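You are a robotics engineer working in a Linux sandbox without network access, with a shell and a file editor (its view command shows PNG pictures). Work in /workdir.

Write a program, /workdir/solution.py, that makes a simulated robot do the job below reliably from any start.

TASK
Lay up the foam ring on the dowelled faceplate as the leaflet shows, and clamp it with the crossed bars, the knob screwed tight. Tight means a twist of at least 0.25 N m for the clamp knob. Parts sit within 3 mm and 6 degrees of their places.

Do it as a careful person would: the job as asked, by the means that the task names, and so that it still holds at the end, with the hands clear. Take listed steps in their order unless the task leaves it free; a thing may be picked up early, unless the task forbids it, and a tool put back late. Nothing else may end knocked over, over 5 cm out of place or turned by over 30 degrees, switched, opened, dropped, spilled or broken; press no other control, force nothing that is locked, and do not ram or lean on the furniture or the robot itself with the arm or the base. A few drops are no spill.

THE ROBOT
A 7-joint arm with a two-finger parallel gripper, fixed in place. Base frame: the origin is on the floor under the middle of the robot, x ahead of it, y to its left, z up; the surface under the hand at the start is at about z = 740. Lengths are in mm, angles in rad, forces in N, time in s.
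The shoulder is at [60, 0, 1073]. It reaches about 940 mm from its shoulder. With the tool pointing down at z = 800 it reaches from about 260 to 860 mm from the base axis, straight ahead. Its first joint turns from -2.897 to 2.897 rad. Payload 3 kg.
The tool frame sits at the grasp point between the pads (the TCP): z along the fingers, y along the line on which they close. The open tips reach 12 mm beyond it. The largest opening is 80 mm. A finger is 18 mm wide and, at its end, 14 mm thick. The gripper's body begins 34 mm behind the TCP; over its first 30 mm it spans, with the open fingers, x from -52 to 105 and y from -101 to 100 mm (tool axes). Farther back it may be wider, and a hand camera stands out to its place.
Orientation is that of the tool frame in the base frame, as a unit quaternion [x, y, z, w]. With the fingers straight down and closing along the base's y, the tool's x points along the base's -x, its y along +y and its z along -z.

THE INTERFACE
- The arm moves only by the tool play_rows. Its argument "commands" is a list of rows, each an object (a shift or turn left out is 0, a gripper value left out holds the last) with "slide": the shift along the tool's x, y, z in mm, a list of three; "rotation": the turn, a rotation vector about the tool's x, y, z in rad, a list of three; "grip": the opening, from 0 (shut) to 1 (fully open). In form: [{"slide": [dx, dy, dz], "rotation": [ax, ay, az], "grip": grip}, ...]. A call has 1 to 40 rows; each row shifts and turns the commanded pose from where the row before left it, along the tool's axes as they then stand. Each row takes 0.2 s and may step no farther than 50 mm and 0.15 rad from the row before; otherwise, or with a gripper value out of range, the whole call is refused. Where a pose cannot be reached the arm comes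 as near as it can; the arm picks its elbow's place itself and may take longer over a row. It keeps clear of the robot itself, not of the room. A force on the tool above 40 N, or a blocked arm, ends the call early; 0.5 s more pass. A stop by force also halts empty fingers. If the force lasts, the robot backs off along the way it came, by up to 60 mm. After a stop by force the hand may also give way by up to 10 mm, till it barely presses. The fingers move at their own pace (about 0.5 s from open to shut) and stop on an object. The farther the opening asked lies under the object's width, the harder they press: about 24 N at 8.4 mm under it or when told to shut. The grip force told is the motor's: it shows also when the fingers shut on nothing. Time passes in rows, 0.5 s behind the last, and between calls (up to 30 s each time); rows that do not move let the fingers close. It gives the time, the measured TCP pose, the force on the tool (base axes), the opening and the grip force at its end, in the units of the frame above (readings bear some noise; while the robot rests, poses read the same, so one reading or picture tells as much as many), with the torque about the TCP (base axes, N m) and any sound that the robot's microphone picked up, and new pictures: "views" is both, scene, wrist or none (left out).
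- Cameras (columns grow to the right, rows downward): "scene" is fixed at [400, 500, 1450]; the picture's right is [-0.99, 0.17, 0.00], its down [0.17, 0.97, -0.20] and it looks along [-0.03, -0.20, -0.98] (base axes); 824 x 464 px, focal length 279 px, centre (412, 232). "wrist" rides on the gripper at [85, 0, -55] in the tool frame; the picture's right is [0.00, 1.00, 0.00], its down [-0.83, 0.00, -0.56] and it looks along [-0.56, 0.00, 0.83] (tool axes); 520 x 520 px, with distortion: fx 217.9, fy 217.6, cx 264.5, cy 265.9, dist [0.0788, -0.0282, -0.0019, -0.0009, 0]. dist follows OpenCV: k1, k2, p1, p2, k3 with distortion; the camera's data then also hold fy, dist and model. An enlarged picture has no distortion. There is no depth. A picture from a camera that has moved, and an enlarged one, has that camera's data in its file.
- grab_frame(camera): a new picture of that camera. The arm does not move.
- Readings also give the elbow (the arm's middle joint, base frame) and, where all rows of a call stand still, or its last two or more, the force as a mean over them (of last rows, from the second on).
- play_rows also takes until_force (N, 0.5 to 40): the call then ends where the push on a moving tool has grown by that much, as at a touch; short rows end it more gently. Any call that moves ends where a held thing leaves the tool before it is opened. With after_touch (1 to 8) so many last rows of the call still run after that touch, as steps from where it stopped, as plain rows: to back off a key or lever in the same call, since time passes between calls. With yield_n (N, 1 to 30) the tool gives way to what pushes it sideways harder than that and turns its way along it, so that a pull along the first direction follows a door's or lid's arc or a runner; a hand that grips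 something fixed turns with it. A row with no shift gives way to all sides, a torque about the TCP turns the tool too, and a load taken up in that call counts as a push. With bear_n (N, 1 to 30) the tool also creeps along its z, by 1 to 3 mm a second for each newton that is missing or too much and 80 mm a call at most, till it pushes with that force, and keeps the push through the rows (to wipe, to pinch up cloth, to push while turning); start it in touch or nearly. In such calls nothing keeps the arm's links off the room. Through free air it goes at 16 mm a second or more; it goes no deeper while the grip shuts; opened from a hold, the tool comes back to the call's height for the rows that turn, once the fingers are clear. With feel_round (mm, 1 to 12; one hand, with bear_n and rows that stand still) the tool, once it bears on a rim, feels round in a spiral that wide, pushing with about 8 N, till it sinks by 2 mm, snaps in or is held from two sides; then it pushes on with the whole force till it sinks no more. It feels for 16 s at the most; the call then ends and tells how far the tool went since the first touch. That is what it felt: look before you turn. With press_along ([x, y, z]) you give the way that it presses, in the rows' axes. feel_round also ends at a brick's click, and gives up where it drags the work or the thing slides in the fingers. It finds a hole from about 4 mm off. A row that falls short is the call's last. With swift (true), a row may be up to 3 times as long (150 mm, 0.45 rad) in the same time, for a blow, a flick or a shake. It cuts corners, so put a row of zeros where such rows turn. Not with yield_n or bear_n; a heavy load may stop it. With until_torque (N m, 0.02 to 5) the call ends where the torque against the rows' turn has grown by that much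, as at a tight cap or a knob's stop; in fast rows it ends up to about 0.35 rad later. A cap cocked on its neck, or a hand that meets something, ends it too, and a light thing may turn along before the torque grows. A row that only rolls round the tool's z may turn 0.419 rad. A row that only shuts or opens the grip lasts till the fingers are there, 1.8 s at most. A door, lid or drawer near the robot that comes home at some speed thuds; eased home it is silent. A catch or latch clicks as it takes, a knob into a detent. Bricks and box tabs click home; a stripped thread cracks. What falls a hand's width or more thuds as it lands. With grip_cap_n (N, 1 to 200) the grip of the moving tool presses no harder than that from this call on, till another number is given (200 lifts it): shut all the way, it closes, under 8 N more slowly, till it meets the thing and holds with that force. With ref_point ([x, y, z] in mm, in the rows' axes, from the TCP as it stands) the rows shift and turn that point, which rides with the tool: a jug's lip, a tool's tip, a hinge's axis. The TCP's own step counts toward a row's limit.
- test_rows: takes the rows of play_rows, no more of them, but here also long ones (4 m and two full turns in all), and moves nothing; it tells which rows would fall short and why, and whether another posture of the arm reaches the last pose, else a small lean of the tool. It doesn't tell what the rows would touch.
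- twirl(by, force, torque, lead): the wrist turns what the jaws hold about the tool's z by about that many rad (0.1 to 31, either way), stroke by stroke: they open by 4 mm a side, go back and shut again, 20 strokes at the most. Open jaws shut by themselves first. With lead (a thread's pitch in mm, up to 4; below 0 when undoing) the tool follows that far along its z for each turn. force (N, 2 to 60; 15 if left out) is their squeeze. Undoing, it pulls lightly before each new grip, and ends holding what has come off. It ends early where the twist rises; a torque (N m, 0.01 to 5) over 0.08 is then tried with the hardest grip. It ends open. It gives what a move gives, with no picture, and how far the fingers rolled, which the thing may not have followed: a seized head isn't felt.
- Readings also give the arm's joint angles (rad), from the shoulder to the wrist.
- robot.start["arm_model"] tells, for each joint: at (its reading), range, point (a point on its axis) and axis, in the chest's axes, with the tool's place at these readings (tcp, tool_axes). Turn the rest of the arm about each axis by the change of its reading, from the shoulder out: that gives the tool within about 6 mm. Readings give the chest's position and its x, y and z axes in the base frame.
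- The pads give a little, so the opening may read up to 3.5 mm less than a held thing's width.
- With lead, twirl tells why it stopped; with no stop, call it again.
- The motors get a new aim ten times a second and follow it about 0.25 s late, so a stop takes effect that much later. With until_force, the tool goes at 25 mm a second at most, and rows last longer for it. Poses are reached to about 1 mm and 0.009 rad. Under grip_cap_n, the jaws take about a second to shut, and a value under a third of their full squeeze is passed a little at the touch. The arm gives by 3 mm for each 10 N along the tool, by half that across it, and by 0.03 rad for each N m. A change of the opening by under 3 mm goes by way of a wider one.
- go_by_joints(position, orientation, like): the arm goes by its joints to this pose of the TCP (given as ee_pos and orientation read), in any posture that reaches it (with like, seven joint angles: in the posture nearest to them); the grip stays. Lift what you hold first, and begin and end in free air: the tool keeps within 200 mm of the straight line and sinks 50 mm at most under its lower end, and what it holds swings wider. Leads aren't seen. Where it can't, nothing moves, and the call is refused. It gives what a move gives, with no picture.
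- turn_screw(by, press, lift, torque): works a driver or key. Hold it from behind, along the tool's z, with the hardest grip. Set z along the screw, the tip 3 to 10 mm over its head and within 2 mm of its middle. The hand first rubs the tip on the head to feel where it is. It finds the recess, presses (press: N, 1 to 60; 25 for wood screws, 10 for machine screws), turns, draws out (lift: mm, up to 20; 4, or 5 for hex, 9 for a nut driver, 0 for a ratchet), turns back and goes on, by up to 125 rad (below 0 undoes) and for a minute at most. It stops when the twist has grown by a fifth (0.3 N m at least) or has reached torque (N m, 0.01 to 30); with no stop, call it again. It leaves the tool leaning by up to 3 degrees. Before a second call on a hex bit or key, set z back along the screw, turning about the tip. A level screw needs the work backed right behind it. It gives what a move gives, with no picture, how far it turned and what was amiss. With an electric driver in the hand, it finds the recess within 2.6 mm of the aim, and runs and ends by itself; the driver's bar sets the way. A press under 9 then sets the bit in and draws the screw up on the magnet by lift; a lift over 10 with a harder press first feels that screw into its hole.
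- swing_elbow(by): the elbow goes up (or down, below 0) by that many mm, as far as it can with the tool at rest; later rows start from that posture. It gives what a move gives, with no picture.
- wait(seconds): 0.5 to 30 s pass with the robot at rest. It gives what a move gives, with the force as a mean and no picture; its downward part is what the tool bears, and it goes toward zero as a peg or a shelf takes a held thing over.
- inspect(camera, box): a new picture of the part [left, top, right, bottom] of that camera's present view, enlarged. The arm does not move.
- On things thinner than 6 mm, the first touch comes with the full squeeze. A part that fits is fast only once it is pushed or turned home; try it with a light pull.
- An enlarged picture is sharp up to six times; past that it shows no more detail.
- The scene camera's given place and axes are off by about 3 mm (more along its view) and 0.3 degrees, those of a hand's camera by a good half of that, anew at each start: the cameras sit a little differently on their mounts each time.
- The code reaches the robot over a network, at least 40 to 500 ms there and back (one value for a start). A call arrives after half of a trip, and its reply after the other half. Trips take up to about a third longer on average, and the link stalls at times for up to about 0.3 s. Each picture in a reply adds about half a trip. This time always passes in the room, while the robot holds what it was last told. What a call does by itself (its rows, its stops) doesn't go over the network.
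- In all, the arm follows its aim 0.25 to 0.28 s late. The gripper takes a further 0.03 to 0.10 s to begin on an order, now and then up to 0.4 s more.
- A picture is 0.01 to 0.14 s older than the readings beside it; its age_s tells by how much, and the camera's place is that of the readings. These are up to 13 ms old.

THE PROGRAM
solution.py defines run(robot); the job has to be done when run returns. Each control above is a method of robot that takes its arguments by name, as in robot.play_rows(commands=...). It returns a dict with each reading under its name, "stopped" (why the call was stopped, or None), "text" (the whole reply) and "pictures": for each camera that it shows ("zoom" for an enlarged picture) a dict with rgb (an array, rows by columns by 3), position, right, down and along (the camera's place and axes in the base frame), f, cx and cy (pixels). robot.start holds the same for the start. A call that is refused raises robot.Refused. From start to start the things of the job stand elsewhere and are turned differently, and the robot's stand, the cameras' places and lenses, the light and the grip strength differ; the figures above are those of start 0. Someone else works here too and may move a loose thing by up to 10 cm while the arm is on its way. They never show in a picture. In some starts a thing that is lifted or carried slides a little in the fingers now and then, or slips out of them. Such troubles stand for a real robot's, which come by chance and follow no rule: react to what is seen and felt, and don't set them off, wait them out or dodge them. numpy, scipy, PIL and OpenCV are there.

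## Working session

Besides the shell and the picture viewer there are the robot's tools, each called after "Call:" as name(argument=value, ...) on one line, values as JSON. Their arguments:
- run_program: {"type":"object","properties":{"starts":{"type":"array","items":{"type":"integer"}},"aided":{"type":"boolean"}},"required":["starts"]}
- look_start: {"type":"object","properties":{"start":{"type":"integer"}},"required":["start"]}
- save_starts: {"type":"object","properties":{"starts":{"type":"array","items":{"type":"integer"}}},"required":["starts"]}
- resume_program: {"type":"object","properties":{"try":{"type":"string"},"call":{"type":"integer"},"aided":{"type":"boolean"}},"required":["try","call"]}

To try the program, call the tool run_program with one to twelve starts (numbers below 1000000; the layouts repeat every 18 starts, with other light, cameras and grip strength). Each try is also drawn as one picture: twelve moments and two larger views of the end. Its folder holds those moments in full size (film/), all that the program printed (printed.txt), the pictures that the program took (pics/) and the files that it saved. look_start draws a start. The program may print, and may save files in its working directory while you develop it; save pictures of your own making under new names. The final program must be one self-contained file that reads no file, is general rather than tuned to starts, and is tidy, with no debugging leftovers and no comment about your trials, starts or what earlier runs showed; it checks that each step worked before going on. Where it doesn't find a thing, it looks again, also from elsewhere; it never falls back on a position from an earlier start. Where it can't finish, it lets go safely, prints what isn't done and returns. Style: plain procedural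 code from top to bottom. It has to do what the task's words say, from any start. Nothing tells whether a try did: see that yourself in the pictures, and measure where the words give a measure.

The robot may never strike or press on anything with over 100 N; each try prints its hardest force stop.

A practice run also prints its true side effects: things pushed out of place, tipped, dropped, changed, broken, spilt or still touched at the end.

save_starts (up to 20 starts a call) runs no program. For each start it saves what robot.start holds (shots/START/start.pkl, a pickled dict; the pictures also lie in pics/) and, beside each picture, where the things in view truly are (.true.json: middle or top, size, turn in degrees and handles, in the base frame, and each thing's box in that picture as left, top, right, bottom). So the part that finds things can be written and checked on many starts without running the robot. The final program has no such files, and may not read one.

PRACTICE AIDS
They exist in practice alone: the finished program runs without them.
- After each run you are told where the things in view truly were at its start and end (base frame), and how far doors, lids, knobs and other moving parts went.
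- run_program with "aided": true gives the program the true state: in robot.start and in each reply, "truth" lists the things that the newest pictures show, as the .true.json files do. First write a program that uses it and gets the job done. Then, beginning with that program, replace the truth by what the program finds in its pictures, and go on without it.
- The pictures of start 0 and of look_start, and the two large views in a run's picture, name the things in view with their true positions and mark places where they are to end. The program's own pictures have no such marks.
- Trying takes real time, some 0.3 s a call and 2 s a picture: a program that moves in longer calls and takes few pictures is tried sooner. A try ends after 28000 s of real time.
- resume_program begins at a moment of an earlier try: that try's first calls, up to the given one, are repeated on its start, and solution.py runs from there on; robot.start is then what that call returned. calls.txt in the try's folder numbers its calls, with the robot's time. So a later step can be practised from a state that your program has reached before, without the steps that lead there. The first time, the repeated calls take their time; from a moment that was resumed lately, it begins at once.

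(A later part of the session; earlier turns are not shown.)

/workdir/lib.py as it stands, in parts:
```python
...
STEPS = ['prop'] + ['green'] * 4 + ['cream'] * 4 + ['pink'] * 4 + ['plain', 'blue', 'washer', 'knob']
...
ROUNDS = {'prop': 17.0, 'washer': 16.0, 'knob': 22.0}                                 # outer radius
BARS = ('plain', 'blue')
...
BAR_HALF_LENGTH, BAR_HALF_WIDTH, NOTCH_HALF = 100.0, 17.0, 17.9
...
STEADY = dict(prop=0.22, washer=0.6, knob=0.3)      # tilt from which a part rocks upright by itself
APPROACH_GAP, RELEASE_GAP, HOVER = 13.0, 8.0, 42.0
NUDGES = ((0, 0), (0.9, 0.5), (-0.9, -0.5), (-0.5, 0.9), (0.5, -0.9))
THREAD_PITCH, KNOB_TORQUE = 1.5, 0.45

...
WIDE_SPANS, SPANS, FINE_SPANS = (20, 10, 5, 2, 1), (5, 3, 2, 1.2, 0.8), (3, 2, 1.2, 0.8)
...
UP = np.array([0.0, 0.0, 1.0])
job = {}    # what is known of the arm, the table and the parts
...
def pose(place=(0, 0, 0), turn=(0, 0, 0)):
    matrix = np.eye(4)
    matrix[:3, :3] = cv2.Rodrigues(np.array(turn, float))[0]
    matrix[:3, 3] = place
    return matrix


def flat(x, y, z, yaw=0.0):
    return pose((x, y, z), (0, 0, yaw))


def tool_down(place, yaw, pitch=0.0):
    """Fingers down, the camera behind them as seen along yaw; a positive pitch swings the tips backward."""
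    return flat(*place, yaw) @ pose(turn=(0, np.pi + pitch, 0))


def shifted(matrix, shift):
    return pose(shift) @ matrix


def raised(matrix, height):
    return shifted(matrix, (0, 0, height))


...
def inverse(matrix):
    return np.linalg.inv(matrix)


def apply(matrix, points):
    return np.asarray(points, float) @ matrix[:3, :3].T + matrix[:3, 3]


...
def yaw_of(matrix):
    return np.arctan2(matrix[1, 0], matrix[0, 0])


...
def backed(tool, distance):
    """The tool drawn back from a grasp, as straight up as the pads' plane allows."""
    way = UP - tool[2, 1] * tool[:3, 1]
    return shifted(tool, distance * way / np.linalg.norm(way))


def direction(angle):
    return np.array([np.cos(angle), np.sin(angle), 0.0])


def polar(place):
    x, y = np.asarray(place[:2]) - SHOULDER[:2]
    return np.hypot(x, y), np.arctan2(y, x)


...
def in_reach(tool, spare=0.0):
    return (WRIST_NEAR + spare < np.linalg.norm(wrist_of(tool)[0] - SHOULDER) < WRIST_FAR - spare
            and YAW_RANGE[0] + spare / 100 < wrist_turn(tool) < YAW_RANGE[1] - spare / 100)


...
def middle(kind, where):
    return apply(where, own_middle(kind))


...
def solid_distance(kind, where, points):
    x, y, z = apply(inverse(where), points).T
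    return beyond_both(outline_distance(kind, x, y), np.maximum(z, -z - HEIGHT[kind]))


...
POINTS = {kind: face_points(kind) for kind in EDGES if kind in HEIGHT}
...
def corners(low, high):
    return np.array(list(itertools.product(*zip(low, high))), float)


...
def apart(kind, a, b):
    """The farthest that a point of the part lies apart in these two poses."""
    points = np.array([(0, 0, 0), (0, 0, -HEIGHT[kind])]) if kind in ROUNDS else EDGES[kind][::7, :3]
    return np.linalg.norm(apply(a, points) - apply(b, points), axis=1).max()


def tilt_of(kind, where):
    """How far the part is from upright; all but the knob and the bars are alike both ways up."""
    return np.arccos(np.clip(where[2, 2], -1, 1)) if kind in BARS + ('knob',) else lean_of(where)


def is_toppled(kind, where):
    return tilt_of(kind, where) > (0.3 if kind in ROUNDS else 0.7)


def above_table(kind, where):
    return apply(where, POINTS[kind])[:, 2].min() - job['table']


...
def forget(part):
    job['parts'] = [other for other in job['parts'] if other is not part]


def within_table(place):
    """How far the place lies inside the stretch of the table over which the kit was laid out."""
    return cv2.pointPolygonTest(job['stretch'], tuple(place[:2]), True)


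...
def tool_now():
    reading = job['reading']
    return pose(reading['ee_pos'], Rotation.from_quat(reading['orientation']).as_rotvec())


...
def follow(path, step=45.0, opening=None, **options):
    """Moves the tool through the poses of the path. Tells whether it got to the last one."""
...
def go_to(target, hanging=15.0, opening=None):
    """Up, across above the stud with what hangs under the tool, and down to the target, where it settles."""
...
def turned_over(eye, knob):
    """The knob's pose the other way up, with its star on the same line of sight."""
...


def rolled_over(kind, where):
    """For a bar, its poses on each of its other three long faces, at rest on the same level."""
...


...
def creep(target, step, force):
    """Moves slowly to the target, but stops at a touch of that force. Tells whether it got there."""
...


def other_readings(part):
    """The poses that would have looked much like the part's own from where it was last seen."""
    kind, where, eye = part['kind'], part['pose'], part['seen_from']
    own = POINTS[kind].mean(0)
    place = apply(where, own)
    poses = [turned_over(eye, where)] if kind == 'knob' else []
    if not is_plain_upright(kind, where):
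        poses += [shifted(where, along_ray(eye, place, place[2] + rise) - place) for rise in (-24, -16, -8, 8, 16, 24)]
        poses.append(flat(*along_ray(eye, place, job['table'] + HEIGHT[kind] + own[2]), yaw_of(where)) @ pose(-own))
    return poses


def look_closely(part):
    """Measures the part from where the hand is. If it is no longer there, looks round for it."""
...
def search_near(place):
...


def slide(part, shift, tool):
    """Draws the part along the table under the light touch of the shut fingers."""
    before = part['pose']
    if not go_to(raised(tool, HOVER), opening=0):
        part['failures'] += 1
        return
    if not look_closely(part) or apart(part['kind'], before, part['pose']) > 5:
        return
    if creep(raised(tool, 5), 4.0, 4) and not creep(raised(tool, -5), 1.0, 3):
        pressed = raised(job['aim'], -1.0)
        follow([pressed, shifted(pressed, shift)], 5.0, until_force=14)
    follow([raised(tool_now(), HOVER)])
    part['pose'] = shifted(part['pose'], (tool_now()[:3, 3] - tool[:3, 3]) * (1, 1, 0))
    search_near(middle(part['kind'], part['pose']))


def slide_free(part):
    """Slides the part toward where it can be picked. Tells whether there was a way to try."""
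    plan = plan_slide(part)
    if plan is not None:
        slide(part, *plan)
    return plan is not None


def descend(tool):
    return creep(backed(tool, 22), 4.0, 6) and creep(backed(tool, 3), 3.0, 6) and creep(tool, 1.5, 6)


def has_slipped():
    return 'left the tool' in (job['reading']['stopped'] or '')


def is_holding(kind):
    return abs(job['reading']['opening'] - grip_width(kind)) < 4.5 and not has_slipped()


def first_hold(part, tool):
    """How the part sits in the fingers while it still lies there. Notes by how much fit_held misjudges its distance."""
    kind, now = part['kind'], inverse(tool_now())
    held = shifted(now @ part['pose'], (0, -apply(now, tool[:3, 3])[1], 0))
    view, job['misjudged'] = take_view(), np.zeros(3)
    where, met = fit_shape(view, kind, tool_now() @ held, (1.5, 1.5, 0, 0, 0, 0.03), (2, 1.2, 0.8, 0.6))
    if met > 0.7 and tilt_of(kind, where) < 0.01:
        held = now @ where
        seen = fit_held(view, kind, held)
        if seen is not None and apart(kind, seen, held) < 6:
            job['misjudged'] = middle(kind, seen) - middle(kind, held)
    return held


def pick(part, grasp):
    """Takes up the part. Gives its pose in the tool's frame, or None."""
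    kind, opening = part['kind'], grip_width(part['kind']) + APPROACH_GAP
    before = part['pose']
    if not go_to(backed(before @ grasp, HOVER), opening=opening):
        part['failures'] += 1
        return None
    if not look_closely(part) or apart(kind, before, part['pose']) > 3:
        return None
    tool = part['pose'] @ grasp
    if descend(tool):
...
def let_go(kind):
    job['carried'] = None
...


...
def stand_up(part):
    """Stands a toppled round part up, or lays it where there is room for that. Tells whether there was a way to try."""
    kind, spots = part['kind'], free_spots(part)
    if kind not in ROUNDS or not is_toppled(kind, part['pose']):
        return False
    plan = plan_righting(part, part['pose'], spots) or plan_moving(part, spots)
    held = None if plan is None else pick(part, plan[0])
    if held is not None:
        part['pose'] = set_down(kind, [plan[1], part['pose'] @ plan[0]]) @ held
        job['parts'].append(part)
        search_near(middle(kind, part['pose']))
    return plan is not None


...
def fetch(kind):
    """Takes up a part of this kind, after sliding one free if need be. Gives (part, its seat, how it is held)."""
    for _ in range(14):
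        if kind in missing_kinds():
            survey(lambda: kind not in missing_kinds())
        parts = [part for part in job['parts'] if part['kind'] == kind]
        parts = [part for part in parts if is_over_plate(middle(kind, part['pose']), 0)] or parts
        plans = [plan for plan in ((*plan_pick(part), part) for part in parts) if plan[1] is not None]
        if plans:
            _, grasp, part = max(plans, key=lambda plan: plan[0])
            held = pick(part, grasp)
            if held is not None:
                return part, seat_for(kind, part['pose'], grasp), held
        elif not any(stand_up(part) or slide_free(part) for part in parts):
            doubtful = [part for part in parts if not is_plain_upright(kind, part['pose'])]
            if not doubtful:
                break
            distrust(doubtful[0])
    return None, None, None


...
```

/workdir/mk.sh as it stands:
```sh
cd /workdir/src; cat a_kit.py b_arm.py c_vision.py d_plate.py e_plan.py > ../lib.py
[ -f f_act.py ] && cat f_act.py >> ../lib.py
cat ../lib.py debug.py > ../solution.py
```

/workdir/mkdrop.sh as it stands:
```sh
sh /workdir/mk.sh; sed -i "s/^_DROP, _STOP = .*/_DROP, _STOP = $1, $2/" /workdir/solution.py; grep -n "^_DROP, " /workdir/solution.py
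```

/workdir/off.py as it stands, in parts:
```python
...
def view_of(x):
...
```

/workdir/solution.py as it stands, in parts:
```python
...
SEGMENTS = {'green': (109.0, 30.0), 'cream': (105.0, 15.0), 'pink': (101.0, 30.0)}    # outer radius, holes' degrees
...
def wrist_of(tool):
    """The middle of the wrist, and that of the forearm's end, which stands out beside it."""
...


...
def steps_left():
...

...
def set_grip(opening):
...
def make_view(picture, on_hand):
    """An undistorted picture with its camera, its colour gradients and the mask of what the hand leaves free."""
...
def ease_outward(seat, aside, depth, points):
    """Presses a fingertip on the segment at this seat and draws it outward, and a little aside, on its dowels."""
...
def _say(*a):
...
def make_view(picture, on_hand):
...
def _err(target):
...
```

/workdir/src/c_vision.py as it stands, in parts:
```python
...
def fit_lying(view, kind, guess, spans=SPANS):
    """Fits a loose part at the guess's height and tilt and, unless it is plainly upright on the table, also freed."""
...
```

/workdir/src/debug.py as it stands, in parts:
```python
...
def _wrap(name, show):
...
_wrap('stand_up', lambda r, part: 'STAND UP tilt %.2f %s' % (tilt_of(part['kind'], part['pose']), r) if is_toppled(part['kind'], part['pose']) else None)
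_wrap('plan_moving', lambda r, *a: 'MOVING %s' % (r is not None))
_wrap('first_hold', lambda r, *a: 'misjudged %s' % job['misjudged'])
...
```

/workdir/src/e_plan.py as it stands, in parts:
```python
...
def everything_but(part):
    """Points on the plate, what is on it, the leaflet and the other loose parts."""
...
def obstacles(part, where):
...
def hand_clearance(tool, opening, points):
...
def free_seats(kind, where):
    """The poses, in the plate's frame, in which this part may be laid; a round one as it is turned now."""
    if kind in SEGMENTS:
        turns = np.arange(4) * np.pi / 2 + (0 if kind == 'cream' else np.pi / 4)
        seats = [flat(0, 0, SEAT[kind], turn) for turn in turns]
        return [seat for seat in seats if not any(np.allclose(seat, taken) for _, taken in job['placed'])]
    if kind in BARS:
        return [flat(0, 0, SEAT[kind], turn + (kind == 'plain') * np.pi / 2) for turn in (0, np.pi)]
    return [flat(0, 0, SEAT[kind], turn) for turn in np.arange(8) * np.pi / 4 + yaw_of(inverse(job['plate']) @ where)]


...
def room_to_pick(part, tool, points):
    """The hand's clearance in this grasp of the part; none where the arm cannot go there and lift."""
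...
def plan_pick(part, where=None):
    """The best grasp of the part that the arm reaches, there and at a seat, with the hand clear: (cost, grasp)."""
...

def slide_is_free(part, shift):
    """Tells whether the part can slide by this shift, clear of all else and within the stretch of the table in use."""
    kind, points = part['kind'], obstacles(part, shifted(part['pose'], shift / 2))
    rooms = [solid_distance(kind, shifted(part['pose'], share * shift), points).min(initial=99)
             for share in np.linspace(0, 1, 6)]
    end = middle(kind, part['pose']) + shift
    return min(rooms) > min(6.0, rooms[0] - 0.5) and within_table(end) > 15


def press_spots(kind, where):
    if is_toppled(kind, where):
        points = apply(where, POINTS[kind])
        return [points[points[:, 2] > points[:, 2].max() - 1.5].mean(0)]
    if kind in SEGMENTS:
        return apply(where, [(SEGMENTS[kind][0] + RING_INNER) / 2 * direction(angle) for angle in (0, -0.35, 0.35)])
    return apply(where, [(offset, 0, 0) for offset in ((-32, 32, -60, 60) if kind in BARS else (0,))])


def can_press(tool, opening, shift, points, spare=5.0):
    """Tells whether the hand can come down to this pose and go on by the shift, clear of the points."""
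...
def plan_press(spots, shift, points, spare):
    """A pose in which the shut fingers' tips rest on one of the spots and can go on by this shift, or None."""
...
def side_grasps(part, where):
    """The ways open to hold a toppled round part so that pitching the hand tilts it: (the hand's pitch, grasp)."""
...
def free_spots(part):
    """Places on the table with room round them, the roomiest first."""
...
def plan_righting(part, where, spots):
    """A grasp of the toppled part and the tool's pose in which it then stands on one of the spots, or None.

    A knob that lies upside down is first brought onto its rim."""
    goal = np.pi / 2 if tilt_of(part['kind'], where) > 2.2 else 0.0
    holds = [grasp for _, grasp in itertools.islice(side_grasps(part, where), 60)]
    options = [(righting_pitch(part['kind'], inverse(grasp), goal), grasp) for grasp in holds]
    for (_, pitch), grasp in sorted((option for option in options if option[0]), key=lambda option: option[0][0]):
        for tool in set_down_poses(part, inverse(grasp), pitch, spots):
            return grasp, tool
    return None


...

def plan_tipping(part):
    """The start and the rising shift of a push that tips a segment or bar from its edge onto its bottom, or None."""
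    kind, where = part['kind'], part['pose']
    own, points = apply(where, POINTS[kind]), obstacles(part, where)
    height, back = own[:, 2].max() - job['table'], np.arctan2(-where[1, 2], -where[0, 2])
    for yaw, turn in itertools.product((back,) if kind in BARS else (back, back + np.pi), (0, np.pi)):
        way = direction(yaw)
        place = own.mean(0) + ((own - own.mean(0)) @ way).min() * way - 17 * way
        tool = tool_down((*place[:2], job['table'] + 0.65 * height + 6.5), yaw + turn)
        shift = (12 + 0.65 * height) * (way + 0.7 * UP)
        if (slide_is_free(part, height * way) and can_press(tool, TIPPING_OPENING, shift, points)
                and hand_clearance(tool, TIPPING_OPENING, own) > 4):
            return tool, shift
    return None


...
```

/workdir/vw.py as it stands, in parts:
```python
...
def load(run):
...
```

```bash
cd /workdir; python3 - <<'E'
p='src/e_plan.py'; s=open(p).read()
a=s.index('def plan_tipping(part):')
s=s[:a]+'''def plan_tipping(part, where):
    """The start and the rising shift of a push that tips a segment or bar from its edge onto its bottom, or None."""
    kind = part['kind']
    own, points = apply(where, POINTS[kind]), obstacles(part, where)
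    height, back = own[:, 2].max() - job['table'], np.arctan2(-where[1, 2], -where[0, 2])
    for yaw, turn in itertools.product((back,) if kind in BARS else (back, back + np.pi), (0, np.pi)):
        way = direction(yaw)
        place = own.mean(0) + (((own - own.mean(0)) @ way).min() - 17) * way
        tool = tool_down((*place[:2], job['table'] + 0.65 * height + 6.5), yaw + turn)
        shift = (12 + 0.65 * height) * (way + 0.7 * UP)
        if (slide_is_free(part, where, height * way) and can_press(tool, TIPPING_OPENING, shift, points)
                and hand_clearance(tool, TIPPING_OPENING, own) > 4):
            return tool, shift
    return None


def laying_paths(part, pitch):
    """The paths by which the hand, at first so pitched, can lay down a hanging bar with its foot on the table."""
    place, length = middle(part['kind'], part['pose']), BAR_HALF_LENGTH + BAR_END_GRASP
    spots = sorted(free_spots(part), key=lambda spot: np.linalg.norm(spot - place[:2]))
    for spot, turn in itertools.product(spots, (0.0, 0.5, -0.5, 1.0, -1.0)):
        yaw, centre = polar(spot)[1] + turn + 2.9 * (pitch > 0), np.r_[spot, job['table']]
        way, points = np.sign(pitch) * direction(yaw), obstacles(part, pose(centre))
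        path = [tool_down(centre + length * ((1.1 * np.sin(tilt) - 0.55) * way + np.cos(tilt) * UP), yaw, lean)
                for tilt, lean in np.linspace((PAST_UPRIGHT, pitch), (1.47, 0.0), 14)]
        if (all(within_table(centre + end * way) > 0 for end in (-length / 2, length / 2))
                and np.linalg.norm(points[:, :2] - spot, axis=1).min(initial=999) > 0.7 * length
                and all(in_reach(tool, 25) and hand_clearance(tool, 60, points) > 4 for tool in path)):
            yield path


def plan_turning_over(part, where):
    """A grasp at one end of a bar that lies upside down, and a path that lays it down the right way up, or None."""
    points = obstacles(part, where)
    for pitch, end in itertools.product((0.8, 0.6, 0.45, -0.35, 0.3), (1, -1)):
        yaw = yaw_of(where) + np.pi * (end * pitch < 0)
        tool = tool_down(apply(where, (end * BAR_END_GRASP, 0, -16.5)), yaw, pitch)
        if room_to_pick(part, tool, points) > 3.5:
            for path in laying_paths(part, pitch - np.sign(pitch) * (np.pi / 2 + PAST_UPRIGHT)):
                return inverse(where) @ tool, path
    return None


def pick_cost(part, where):
    """How awkward it would be to pick the part, or to put it right, if it lay there."""
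    kind = part['kind']
    if not is_toppled(kind, where):
        return plan_pick(part, where)[0]
    if kind in ROUNDS:
        return 0.0 if any(side_grasps(part, where)) else np.inf
    return 0.0 if (plan_turning_over if is_upside_down(kind, where) else plan_tipping)(part, where) else np.inf


def plan_slide(part):
    """A shift that brings the part to where it can be picked, with the pose for pressing on it, or None."""
    kind, where = part['kind'], part['pose']
    farthest = 35 if is_toppled(kind, where) and kind not in BARS else 140
    best, least = None, np.inf
    for distance, angle in itertools.product((15, 28, 45, 70, 100, 140), np.arange(16) * np.pi / 8):
        shift = distance * direction(angle)
        if distance / 30 < least - 1e-6 and slide_is_free(part, where, shift):
            cost = distance / 30 + pick_cost(part, shifted(where, shift))
            if cost < least:
                shift = min(distance, farthest) * direction(angle)
                points = obstacles(part, shifted(where, shift / 2))
                tool = plan_press(press_spots(kind, where), shift, points, 5 + 15.0 * part['failures'])
                if tool is not None:
                    best, least = (shift, tool), cost
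    return best


'''
s=s.replace('''def slide_is_free(part, shift):
    """Tells whether the part can slide by this shift, clear of all else and within the stretch of the table in use."""
    kind, points = part['kind'], obstacles(part, shifted(part['pose'], shift / 2))
    rooms = [solid_distance(kind, shifted(part['pose'], share * shift), points).min(initial=99)
             for share in np.linspace(0, 1, 6)]
    end = middle(kind, part['pose']) + shift
    return min(rooms) > min(6.0, rooms[0] - 0.5) and within_table(end) > 15
''','''def slide_is_free(part, where, shift):
    """Tells whether the part can slide by this shift, clear of all else and within the stretch of the table in use."""
    kind, points = part['kind'], obstacles(part, shifted(where, shift / 2))
    rooms = [solid_distance(kind, shifted(where, share * shift), points).min(initial=99)
             for share in np.linspace(0, 1, 6)]
    return min(rooms) > min(6.0, rooms[0] - 0.5) and within_table(middle(kind, where) + shift) > 15
''')
s=s.replace('''        points = apply(where, POINTS[kind])
        return [points[points[:, 2] > points[:, 2].max() - 1.5].mean(0)]
''','''        heights = apply(where, POINTS[kind])[:, 2]
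        top = POINTS[kind][heights > heights.max() - 1.5]
        groups = [top[top[:, 0] > 0], top[top[:, 0] < 0]] if kind in BARS else [top]
        return apply(where, [group.mean(0) for group in groups if len(group)])
''')
open(p,'w').write(s)

p='src/a_kit.py'; s=open(p).read()
s=s.replace('''APPROACH_GAP, RELEASE_GAP, HOVER = 13.0, 8.0, 42.0
''','''APPROACH_GAP, RELEASE_GAP, HOVER = 13.0, 8.0, 42.0
TIPPING_OPENING, BAR_END_GRASP, PAST_UPRIGHT = 50.0, 82.0, 0.2
''')
s=s.replace('''def above_table(kind, where):''','''def is_upside_down(kind, where):
    return tilt_of(kind, where) > 2.2


def above_table(kind, where):''')
open(p,'w').write(s)
p='src/e_plan.py'; s=open(p).read()
s=s.replace("goal = np.pi / 2 if tilt_of(part['kind'], where) > 2.2 else 0.0","goal = np.pi / 2 if is_upside_down(part['kind'], where) else 0.0")
open(p,'w').write(s)

p='src/f_act.py'; s=open(p).read()
s=s.replace("    poses = [turned_over(eye, where)] if kind == 'knob' else []\n","    poses = [turned_over(eye, where)] if kind == 'knob' else rolled_over(kind, where)\n")
s=s.replace('''def slide(part, shift, tool):
    """Draws the part along the table under the light touch of the shut fingers."""
    before = part['pose']
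    if not go_to(raised(tool, HOVER), opening=0):
        part['failures'] += 1
        return
    if not look_closely(part) or apart(part['kind'], before, part['pose']) > 5:
        return
''','''def hover_over(part, tool, opening):
    """Goes to just above this pose and measures the part. Tells whether it lies where it was thought to."""
    before = part['pose']
    if not go_to(backed(tool, HOVER), opening=opening):
        part['failures'] += 1
        return False
    return look_closely(part) and apart(part['kind'], before, part['pose']) < 3


def slide(part, shift, tool):
    """Draws the part along the table under the light touch of the shut fingers."""
    if not hover_over(part, tool, 0):
        return
''')
s=s.replace('''    before = part['pose']
    if not go_to(backed(before @ grasp, HOVER), opening=opening):
        part['failures'] += 1
        return None
    if not look_closely(part) or apart(kind, before, part['pose']) > 3:
        return None
''','''    if not hover_over(part, part['pose'] @ grasp, opening):
        return None
''')
s=s.replace('''    kind, spots = part['kind'], free_spots(part)
    if kind not in ROUNDS or not is_toppled(kind, part['pose']):
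        return False
''','''    kind, spots = part['kind'], free_spots(part)
''')
s=s.replace('''    return plan is not None


# ---------------------------------------------------------------- laying on
''','''    return plan is not None


def tip_over(part):
    """Tips a segment or bar from its edge onto its bottom. Tells whether there was a way to try."""
    plan = plan_tipping(part, part['pose'])
    if plan is not None and hover_over(part, plan[0], TIPPING_OPENING):
        if creep(plan[0], 4.0, 4):
            creep(shifted(*plan), 4.0, 10)
        follow([raised(tool_now(), HOVER)])
        forget(part)
        search_near(middle(part['kind'], part['pose']))
    return plan is not None


def turn_over(part):
    """Turns a bar end over end, letting it swivel between the pads. Tells whether there was a way to try."""
    plan = plan_turning_over(part, part['pose'])
    if plan is not None and pick(part, plan[0]) is not None:
        path = plan[1]
        if go_to(raised(path[0], 25), hanging=2 * BAR_HALF_LENGTH):
            creep(raised(path[0], -4), 2.0, 3)
            follow(path[1:], 5.0, until_force=25)
        place = tool_now()[:3, 3]
        let_go(part['kind'])
        search_near(place)
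    return plan is not None


def put_right(part):
    """Works at bringing a toppled part upright. Tells whether there was a way to try."""
    kind, where = part['kind'], part['pose']
    if not is_toppled(kind, where):
        return False
    return (stand_up if kind in ROUNDS else turn_over if is_upside_down(kind, where) else tip_over)(part)


# ---------------------------------------------------------------- laying on
''')
s=s.replace("elif not any(stand_up(part) or slide_free(part) for part in parts):","elif not any(put_right(part) or slide_free(part) for part in parts):")
open(p,'w').write(s)
p='src/debug.py'; s=open(p).read()
s=s.replace("_wrap('plan_moving',","_wrap('tip_over', lambda r, part: 'TIP %s' % r)\n_wrap('turn_over', lambda r, part: 'TURN OVER %s' % r)\n_wrap('plan_moving',")
open(p,'w').write(s)
E
sh mk.sh; python3 lint.py; cat t12.py; cat > b1.py <<'E'
import pickle,sys,time,numpy as np
from lib import *
L=pickle.load(open('layouts.pkl','rb')); rng=np.random.default_rng(0)
import collections; C=collections.Counter()
for i,(plate,parts) in enumerate(L):
    job.update(table=740.,plate=plate,leaflet=plate@flat(285,0,-21),placed=[],parts=[dict(kind=k,pose=p,failures=0) for k,p in parts])
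    points = apply(inverse(job['leaflet']), everything_but(None))
    low, high = points.min(0), points.max(0) * (0, 1, 0)
    job['stretch'] = cv2.convexHull(apply(job['leaflet'], corners(low, high))[:, :2].astype(np.float32))
    for k in STEPS[:13]: job['placed'].append((k,free_seats(k,np.eye(4))[0]))
    job['parts']=[p for p in job['parts'] if p['kind'] in STEPS[13:]]
    out=[]
    for part in [p for p in job['parts'] if p['kind'] in BARS]:
        base=part['pose']
        for q in range(3):
            part['pose']=rolled_over(part['kind'],shifted(base,(*rng.normal(0,20,2),0))@flat(0,0,0,rng.normal(0,0.5)))[q]
            t=time.time()
            r='ok' if pick_cost(part,part['pose'])==0 else None
            if r is None:
                s=plan_slide(part); r='FAIL' if s is None else 'slide%.0f'%np.linalg.norm(s[0])
            out.append('%s%d r%.0f w%.0f %s %.0fs'%(part['kind'][0],q,polar(part['pose'][:3,3])[0],within_table(part['pose'][:3,3]),r,time.time()-t)); C[q,r[:5]]+=1
        part['pose']=base
    print(i,' | '.join(out),flush=True)
print(sorted(C.items()))
E
timeout 550 python3 b1.py
```

```text
unused []
1777 lines
from off import *
import sys
for a in sys.argv[1:]:
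    run,kind=a.split(':'); V=vw.load(run)
    for i,x in enumerate(V):
        if x['by']!='look_closely' or not x['fits'] or x['fits'][0][0]!=kind: continue
        v=view_of(x); P=[p for p in job['parts'] if p['kind']==kind]
        part=min(P,key=lambda p:np.linalg.norm(middle(kind,p['pose'])-tool_now()[:3,3])); t0=tilt_of(kind,part['pose']); p0=middle(kind,part['pose'])
        lib.take_view=lambda *a: v; lib.distrust=lambda p: None
        if 'seen_from' not in part: continue
        ok=look_closely(part)
        print(run,i,'was',round(t0,2),p0,'->',ok,round(tilt_of(kind,part['pose']),2),middle(kind,part['pose']),round(edges_met(v,kind,part['pose']),2))
0 p0 r868 w17 slide100 0s | p1 r854 w34 ok 0s | p2 r881 w14 slide140 0s | b0 r544 w87 ok 0s | b1 r529 w97 ok 0s | b2 r569 w90 ok 0sTraceback (most recent call last):
  File "/workdir/b1.py", line 10, in <module>
    for k in STEPS[:13]: job['placed'].append((k,free_seats(k,np.eye(4))[0]))
                                                 ~~~~~~~~~~~~~~~~~~~~~~~^^^
IndexError: list index out of range
```

```bash
cd /workdir; sed -i "s/    for k in STEPS\[:13\]: job\['placed'\].append((k,free_seats(k,np.eye(4))\[0\]))/    for k in STEPS[:13]:\n        fs=free_seats(k,np.eye(4))\n        if not fs: print('empty',i,k,[(a,round(yaw_of(b),2),b[2,3]) for a,b in job['placed']])\n        job['placed'].append((k,fs[0]))/" b1.py; timeout 550 python3 b1.py 2>&1 | cut -c1-600
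```

```text
0 p0 r868 w17 slide100 0s | p1 r854 w34 ok 0s | p2 r881 w14 slide140 0s | b0 r544 w87 ok 0s | b1 r529 w97 ok 0s | b2 r569 w90 ok 0s
empty 1 pink [('prop', np.float64(-0.79), np.float64(75.0)), ('green', np.float64(0.79), np.float64(25.0)), ('green', np.float64(2.36), np.float64(25.0)), ('green', np.float64(-2.36), np.float64(25.0)), ('green', np.float64(-0.79), np.float64(25.0)), ('cream', np.float64(0.0), np.float64(50.0)), ('cream', np.float64(1.57), np.float64(50.0)), ('cream', np.float64(3.14), np.float64(50.0)), ('cream', np.float64(-1.57), np.float64(50.0)), ('pink', np.float64(0.79), np.float64(75.0)), ('pink', np.float64(2.36), np.float64(75.0)), ('pink', np.float64(-2.36), np.float64(75.0))]
Traceback (most recent call last):
  File "/workdir/b1.py", line 13, in <module>
    job['placed'].append((k,fs[0]))
                            ~~^^^
IndexError: list index out of range
```

```bash
cd /workdir; python3 - <<'E'
p='src/e_plan.py'; s=open(p).read()
s=s.replace("""        return [seat for seat in seats if not any(np.allclose(seat, taken) for _, taken in job['placed'])]
""","""        taken = [seat for name, seat in job['placed'] if name == kind]
        return [seat for seat in seats if not any(np.allclose(seat, other) for other in taken)]
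""")
open(p,'w').write(s)
E
sh mk.sh; timeout 560 python3 b1.py 2>&1 | cut -c1-600
```

```text
0 p0 r868 w17 slide100 0s | p1 r854 w34 ok 0s | p2 r881 w14 slide140 0s | b0 r544 w87 ok 0s | b1 r529 w97 ok 0s | b2 r569 w90 ok 0s
1 p0 r792 w82 slide15 0s | p1 r756 w93 ok 0s | p2 r771 w104 ok 0s | b0 r626 w133 ok 0s | b1 r620 w148 ok 0s | b2 r645 w141 ok 0s
2 p0 r776 w163 ok 0s | p1 r820 w139 ok 0s | p2 r831 w103 slide70 0s | b0 r439 w81 ok 0s | b1 r456 w116 ok 0s | b2 r478 w49 ok 0s
3 p0 r823 w122 slide70 0s | p1 r823 w144 slide28 0s | p2 r813 w137 slide45 0s | b0 r289 w104 slide28 0s | b1 r320 w147 ok 0s | b2 r251 w68 slide100 1s
4 p0 r808 w48 slide28 0s | p1 r787 w53 ok 0s | p2 r840 w9 slide70 0s | b0 r440 w85 ok 0s | b1 r409 w79 ok 0s | b2 r463 w80 ok 0s
5 p0 r743 w94 ok 0s | p1 r725 w86 ok 0s | p2 r729 w110 ok 0s | b0 r512 w64 ok 0s | b1 r557 w23 ok 0s | b2 r540 w20 ok 0s
6 p0 r671 w160 ok 0s | p1 r725 w146 ok 0s | p2 r736 w140 ok 0s | b0 r485 w94 ok 0s | b1 r495 w91 ok 0s | b2 r523 w36 ok 0s
7 p0 r853 w12 slide100 0s | p1 r821 w48 ok 0s | p2 r866 w11 slide100 0s | b0 r431 w52 ok 0s | b1 r368 w58 ok 0s | b2 r418 w51 ok 0s
8 p0 r870 w49 slide100 0s | p1 r866 w54 ok 0s | p2 r890 w29 slide140 0s | b0 r435 w99 ok 0s | b1 r459 w94 ok 0s | b2 r413 w109 ok 0s
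9 p0 r652 w161 ok 0s | p1 r658 w157 ok 0s | p2 r683 w160 ok 0s | b0 r871 w65 slide140 0s | b1 r873 w50 ok 0s | b2 r874 w28 slide140 0s
10 p0 r724 w101 ok 0s | p1 r732 w89 ok 0s | p2 r765 w54 ok 0s | b0 r809 w64 slide45 0s | b1 r853 w70 ok 0s | b2 r865 w48 slide100 0s
11 p0 r849 w52 slide100 0s | p1 r829 w92 ok 0s | p2 r851 w65 slide100 0s | b0 r493 w77 ok 0s | b1 r437 w133 ok 0s | b2 r479 w105 ok 0s
12 p0 r826 w120 slide70 0s | p1 r882 w49 slide70 0s | p2 r821 w114 slide70 0s | b0 r442 w125 ok 0s | b1 r502 w91 ok 0s | b2 r476 w79 ok 0s
13 p0 r664 w127 ok 0s | p1 r635 w126 ok 0s | p2 r694 w136 ok 0s | b0 r701 w86 ok 0s | b1 r709 w86 ok 0s | b2 r693 w55 ok 0s
14 p0 r798 w155 slide28 0s | p1 r806 w141 ok 0s | p2 r851 w71 slide100 0s | b0 r583 w54 ok 0s | b1 r583 w81 ok 0s | b2 r604 w28 ok 0s
15 p0 r830 w-11 slide70 0s | p1 r748 w38 ok 0s | p2 r754 w42 slide15 0s | b0 r527 w101 ok 0s | b1 r498 w87 ok 0s | b2 r501 w84 ok 0s
16 p0 r860 w52 slide100 0s | p1 r853 w59 ok 0s | p2 r872 w44 slide140 0s | b0 r392 w58 ok 0s | b1 r360 w107 ok 0s | b2 r347 w38 slide15 0s
17 p0 r644 w102 ok 0s | p1 r656 w108 ok 0s | p2 r648 w130 ok 0s | b0 r754 w5 ok 0s | b1 r726 w51 ok 0s | b2 r727 w31 slide28 0s
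[((0, 'ok'), 22), ((0, 'slide'), 14), ((1, 'ok'), 34), ((1, 'slide'), 2), ((2, 'ok'), 20), ((2, 'slide'), 16)]
```

```bash
cd /workdir; cat > b2.py <<'E'
from off import *
import sys,glob
for run in sys.argv[1:]:
    V=vw.load(run)
    for i,x in enumerate(V):
        if x['by']!='look_closely' or not x['fits'] or x['fits'][0][0] not in BARS: continue
        kind=x['fits'][0][0]; v=view_of(x)
        where=max(x['fits'],key=lambda f:f[3])[2]
        v['solids']=[]
        print(run,i,kind,round(tilt_of(kind,where),1),'%.2f'%fit_lying(v,kind,where)[1],['%.2f'%fit_lying(v,kind,g,(9,)+SPANS)[1] for g in rolled_over(kind,where)])
E
python3 b2.py 033_start109 033_start110 033_start111 033_start112 033_start113 033_start114 033_start115 033_start116 028_start4 028_start10
```

```text
033_start109 69 plain 0.0 0.98 ['0.43', '0.66', '0.46']
033_start109 73 blue 0.0 0.92 ['0.51', '0.75', '0.52']
033_start110 65 plain 0.0 1.00 ['0.40', '0.80', '0.42']
033_start110 69 blue 0.0 0.91 ['0.00', '0.65', '0.52']
033_start111 79 plain 0.0 1.00 ['0.50', '0.80', '0.59']
033_start111 83 blue 0.0 0.92 ['0.56', '0.72', '0.56']
033_start112 67 plain 0.0 1.00 ['0.40', '0.75', '0.14']
033_start112 71 blue 0.0 0.90 ['0.25', '0.68', '0.50']
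033_start113 64 plain 0.0 1.00 ['0.39', '0.72', '0.11']
033_start113 68 blue 0.0 0.93 ['0.52', '0.58', '0.53']
033_start114 78 plain 0.0 0.98 ['0.23', '0.72', '0.48']
033_start114 82 blue 0.0 0.90 ['0.54', '0.64', '0.59']
033_start115 63 plain 0.0 0.94 ['0.41', '0.75', '0.36']
033_start115 65 plain 0.0 0.99 ['0.39', '0.77', '0.19']
033_start115 69 blue 0.0 0.91 ['0.49', '0.65', '0.56']
033_start116 70 plain 0.0 0.96 ['0.32', '0.76', '0.35']
033_start116 72 plain 0.0 0.99 ['0.18', '0.72', '0.14']
033_start116 77 blue 0.0 0.93 ['0.48', '0.72', '0.62']
033_start116 91 blue 1.6 0.93 ['0.40', '0.68', '0.34']
033_start116 93 blue 1.6 0.92 ['0.45', '0.76', '0.42']
033_start116 94 blue 1.6 0.89 ['0.40', '0.68', '0.36']
028_start4 77 plain 0.0 1.00 ['0.16', '0.71', '0.18']
028_start4 83 plain 0.0 0.98 ['0.49', '0.79', '0.15']
028_start4 87 blue 0.0 0.88 ['0.54', '0.72', '0.68']
028_start4 93 blue 0.0 0.90 ['0.26', '0.66', '0.65']
028_start10 83 plain 0.0 1.00 ['0.38', '0.79', '0.21']
028_start10 89 plain 0.0 1.00 ['0.47', '0.80', '0.14']
028_start10 93 blue 0.0 0.85 ['0.16', '0.68', '0.57']
028_start10 99 blue 0.0 0.86 ['0.48', '0.69', '0.49']
```

```bash
cd /workdir; cat > hook_bars.py <<'E'

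_did = set()
_fetch = fetch
def fetch(kind):
    global plan_turning_over
    if kind in BARS and kind not in _did:
        _did.add(kind)
        real = plan_turning_over
        def fake(part, where):
            other = rolled_over(kind, where)[1]
            plan = real(part, other)
            return plan and (inverse(where) @ other @ plan[0], plan[1])
        plan_turning_over = fake
        _say('PROVOKE flip', turn_over([p for p in job['parts'] if p['kind'] == kind][0]))
        plan_turning_over = real
        part, seat, held = _fetch(kind)
        if part is not None:
            spot = min(free_spots(part), key=lambda s: abs(polar(s)[0] - 560) + 0.2 * np.linalg.norm(s - part['pose'][:2, 3]) - within_table(s))
            tool = tool_down((*spot, job['table'] + 118), polar(spot)[1] + np.pi / 2)
            tool = min((tool @ pose(turn=(r, 0, 0)) for r in (1.5, -1.5)), key=lambda t: polar(wrist_of(t)[0])[0])
            go_to(tool, hanging=60); job['carried'] = None
            set_grip(80); follow([shifted(raised(tool_now(), 10), -70 * tool[:3, 2])], 15.0); follow([raised(job['aim'], 60)])
            _say('PROVOKE drop'); search_near(tool[:3, 3])
    return _fetch(kind)
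_follow3 = follow
def follow(path, *a, **k):
    if len(path) == 13 and a == (5.0,):
        for i, p in enumerate(path):
            r = _follow3([p], *a, **k); _say('lay', i, r, _err(p), job['reading']['ft_torque'], job['reading']['opening'])
            if i in (0, 6, 12): make_view(job['robot'].inspect(camera='wrist', box=[0, 0, 520, 520])['pictures']['zoom'], True)
            if not r: break
        return r
    return _follow3(path, *a, **k)
E
cat > hook_hang.py <<'E'

_lower = lower_onto_pins
def lower_onto_pins(kind, tool, outward):
    return _lower(kind, tool, -1.2 * outward)
_finish = finish_seating
def finish_seating(kind, seat):
    r = _finish(kind, seat)
    if r and kind in SEGMENTS and steps_left()[1] == kind:
        ease_outward(seat, np.pi, 3.5, everything_but(None)); _say('PROVOKE inward')
    return r
E
sh mkdrop.sh "[]" 99; cat hook_bars.py hook_hang.py >> solution.py; python3 -c "import ast;ast.parse(open('solution.py').read())"
```

```text
1857:_DROP, _STOP = [], 99
```

Call:
run_program(starts=[0,6,13])

```text
start 0: the program ran to its end; ended at 1456 s after 588 calls; force stops 0; side effects: none; picture: runs/036_start0/film.png
truly, at the start (base frame, mm): green foam segment middle [352.0, 443.0, 752.0], turned 0.0 degrees; green foam segment middle [553.0, 540.0, 752.0], turned -1.0 degrees; green foam segment middle [310.0, -194.0, 752.0], turned 85.0 degrees; green foam segment middle [538.0, 75.0, 752.0], turned -179.0 degrees; cream foam segment middle [350.0, 530.0, 752.0], turned 2.0 degrees; cream foam segment middle [559.0, 643.0, 752.0], turned -13.0 degrees; cream foam segment middle [361.0, 90.0, 752.0], turned 179.0 degrees; cream foam segment middle [535.0, -10.0, 752.0], turned 179.0 degrees; pink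 foam segment middle [367.0, 639.0, 752.0], turned -17.0 degrees; pink foam segment middle [530.0, 436.0, 752.0], turned 3.0 degrees; pink foam segment middle [369.0, -9.0, 752.0], turned 176.0 degrees; pink foam segment middle [449.0, -88.0, 752.0], turned 178.0 degrees; centre prop middle [673.0, 355.0, 777.0], turned -169.0 degrees; plain clamp bar middle [414.0, 787.0, 750.0], turned -176.0 degrees; blue clamp bar middle [573.0, -245.0, 750.0], turned -82.0 degrees; thick washer middle [584.0, 148.0, 745.0], turned -115.0 degrees
truly, at the end (base frame, mm): green foam segment middle [366.0, 206.0, 774.0], turned 135.0 degrees; green foam segment middle [475.0, 315.0, 774.0], turned -45.0 degrees; green foam segment middle [366.0, 314.0, 774.0], turned 45.0 degrees; green foam segment middle [475.0, 205.0, 774.0], turned -135.0 degrees; cream foam segment middle [420.0, 186.0, 799.0], turned -180.0 degrees; cream foam segment middle [346.0, 260.0, 799.0], turned 90.0 degrees; cream foam segment middle [420.0, 335.0, 799.0], turned 0.0 degrees; cream foam segment middle [495.0, 261.0, 799.0], turned -90.0 degrees; pink foam segment middle [472.0, 312.0, 824.0], turned -45.0 degrees; pink foam segment middle [369.0, 312.0, 824.0], turned 45.0 degrees; pink foam segment middle [369.0, 208.0, 824.0], turned 135.0 degrees; pink foam segment middle [472.0, 209.0, 824.0], turned -135.0 degrees; centre prop middle [420.0, 261.0, 799.0], turned -77.0 degrees; plain clamp bar middle [420.0, 260.0, 847.0], turned 90.0 degrees; blue clamp bar middle [420.0, 260.0, 847.0], turned 180.0 degrees; thick washer middle [420.0, 259.0, 862.0], turned -115.0 degrees
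The ring is laid up and clamped tight.
cpu 158 views 111 placed 17

start 6: the program ran to its end; ended at 1517 s after 666 calls; force stops 0; side effects: none; picture: runs/036_start6/film.png
truly, at the start (base frame, mm): green foam segment middle [525.0, 28.0, 752.0], turned -54.0 degrees; green foam segment middle [889.0, 152.0, 752.0], turned 162.0 degrees; green foam segment middle [200.0, -440.0, 752.0], turned -41.0 degrees; green foam segment middle [409.0, -384.0, 752.0], turned 133.0 degrees; cream foam segment middle [587.0, 92.0, 752.0], turned -43.0 degrees; cream foam segment middle [693.0, -22.0, 752.0], turned -138.0 degrees; cream foam segment middle [248.0, -217.0, 752.0], turned 150.0 degrees; cream foam segment middle [322.0, -424.0, 752.0], turned 143.0 degrees; pink foam segment middle [647.0, 148.0, 752.0], turned -45.0 degrees; pink foam segment middle [730.0, -131.0, 752.0], turned -150.0 degrees; pink foam segment middle [95.0, -304.0, 752.0], turned 41.0 degrees; pink foam segment middle [422.0, -581.0, 752.0], turned 54.0 degrees; centre prop middle [542.0, -306.0, 777.0], turned 137.0 degrees; plain clamp bar middle [771.0, 130.0, 750.0], turned -43.0 degrees; blue clamp bar middle [73.0, -511.0, 750.0], turned 169.0 degrees; thick washer middle [619.0, -242.0, 745.0], turned -20.0 degrees
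truly, at the end (base frame, mm): green foam segment middle [368.0, -148.0, 774.0], turned 89.0 degrees; green foam segment middle [446.0, -72.0, 774.0], turned 0.0 degrees; green foam segment middle [446.0, -225.0, 774.0], turned -180.0 degrees; green foam segment middle [522.0, -148.0, 774.0], turned -90.0 degrees; cream foam segment middle [393.0, -96.0, 799.0], turned 44.0 degrees; cream foam segment middle [393.0, -201.0, 799.0], turned 135.0 degrees; cream foam segment middle [499.0, -201.0, 799.0], turned -135.0 degrees; cream foam segment middle [499.0, -96.0, 799.0], turned -45.0 degrees; pink foam segment middle [373.0, -149.0, 824.0], turned 90.0 degrees; pink foam segment middle [446.0, -222.0, 824.0], turned -180.0 degrees; pink foam segment middle [445.0, -76.0, 824.0], turned 0.0 degrees; pink foam segment middle [518.0, -148.0, 824.0], turned -90.0 degrees; centre prop middle [445.0, -148.0, 799.0], turned 91.0 degrees; plain clamp bar middle [445.0, -148.0, 847.0], turned 45.0 degrees; blue clamp bar middle [446.0, -148.0, 847.0], turned 135.0 degrees; thick washer middle [445.0, -149.0, 862.0], turned -20.0 degrees
The ring is laid up and clamped tight.
cpu 162 views 119 placed 17

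start 13: the program ran to its end; ended at 1502 s after 651 calls; force stops 0; side effects: none; picture: runs/036_start13/film.png
truly, at the start (base frame, mm): green foam segment middle [172.0, 444.0, 752.0], turned 50.0 degrees; green foam segment middle [247.0, 651.0, 752.0], turned 45.0 degrees; green foam segment middle [622.0, 73.0, 752.0], turned -113.0 degrees; green foam segment middle [574.0, 335.0, 752.0], turned -127.0 degrees; cream foam segment middle [42.0, 505.0, 752.0], turned 129.0 degrees; cream foam segment middle [101.0, 628.0, 752.0], turned 43.0 degrees; cream foam segment middle [439.0, 211.0, 752.0], turned -134.0 degrees; cream foam segment middle [681.0, 289.0, 752.0], turned -133.0 degrees; pink foam segment middle [23.0, 785.0, 752.0], turned 47.0 degrees; pink foam segment middle [310.0, 579.0, 752.0], turned 40.0 degrees; pink foam segment middle [489.0, 127.0, 752.0], turned -138.0 degrees; pink foam segment middle [780.0, 221.0, 752.0], turned 50.0 degrees; centre prop middle [335.0, 744.0, 777.0], turned 88.0 degrees; plain clamp bar middle [67.0, 697.0, 750.0], turned 45.0 degrees; blue clamp bar middle [773.0, 25.0, 750.0], turned -152.0 degrees; thick washer middle [432.0, 539.0, 745.0], turned -174.0 degrees
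truly, at the end (base frame, mm): green foam segment middle [361.0, 298.0, 774.0], turned -180.0 degrees; green foam segment middle [284.0, 375.0, 774.0], turned 90.0 degrees; green foam segment middle [361.0, 452.0, 774.0], turned 0.0 degrees; green foam segment middle [438.0, 376.0, 774.0], turned -90.0 degrees; cream foam segment middle [308.0, 323.0, 799.0], turned 135.0 degrees; cream foam segment middle [414.0, 323.0, 799.0], turned -135.0 degrees; cream foam segment middle [413.0, 428.0, 799.0], turned -45.0 degrees; cream foam segment middle [308.0, 428.0, 799.0], turned 45.0 degrees; pink foam segment middle [433.0, 375.0, 824.0], turned -90.0 degrees; pink foam segment middle [288.0, 375.0, 824.0], turned 90.0 degrees; pink foam segment middle [361.0, 448.0, 824.0], turned 0.0 degrees; pink foam segment middle [361.0, 302.0, 824.0], turned -180.0 degrees; centre prop middle [360.0, 374.0, 799.0], turned 178.0 degrees; plain clamp bar middle [361.0, 375.0, 847.0], turned 135.0 degrees; blue clamp bar middle [360.0, 375.0, 847.0], turned 45.0 degrees; thick washer middle [361.0, 374.0, 862.0], turned 51.0 degrees
The ring is laid up and clamped tight.
cpu 155 views 125 placed 17
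```

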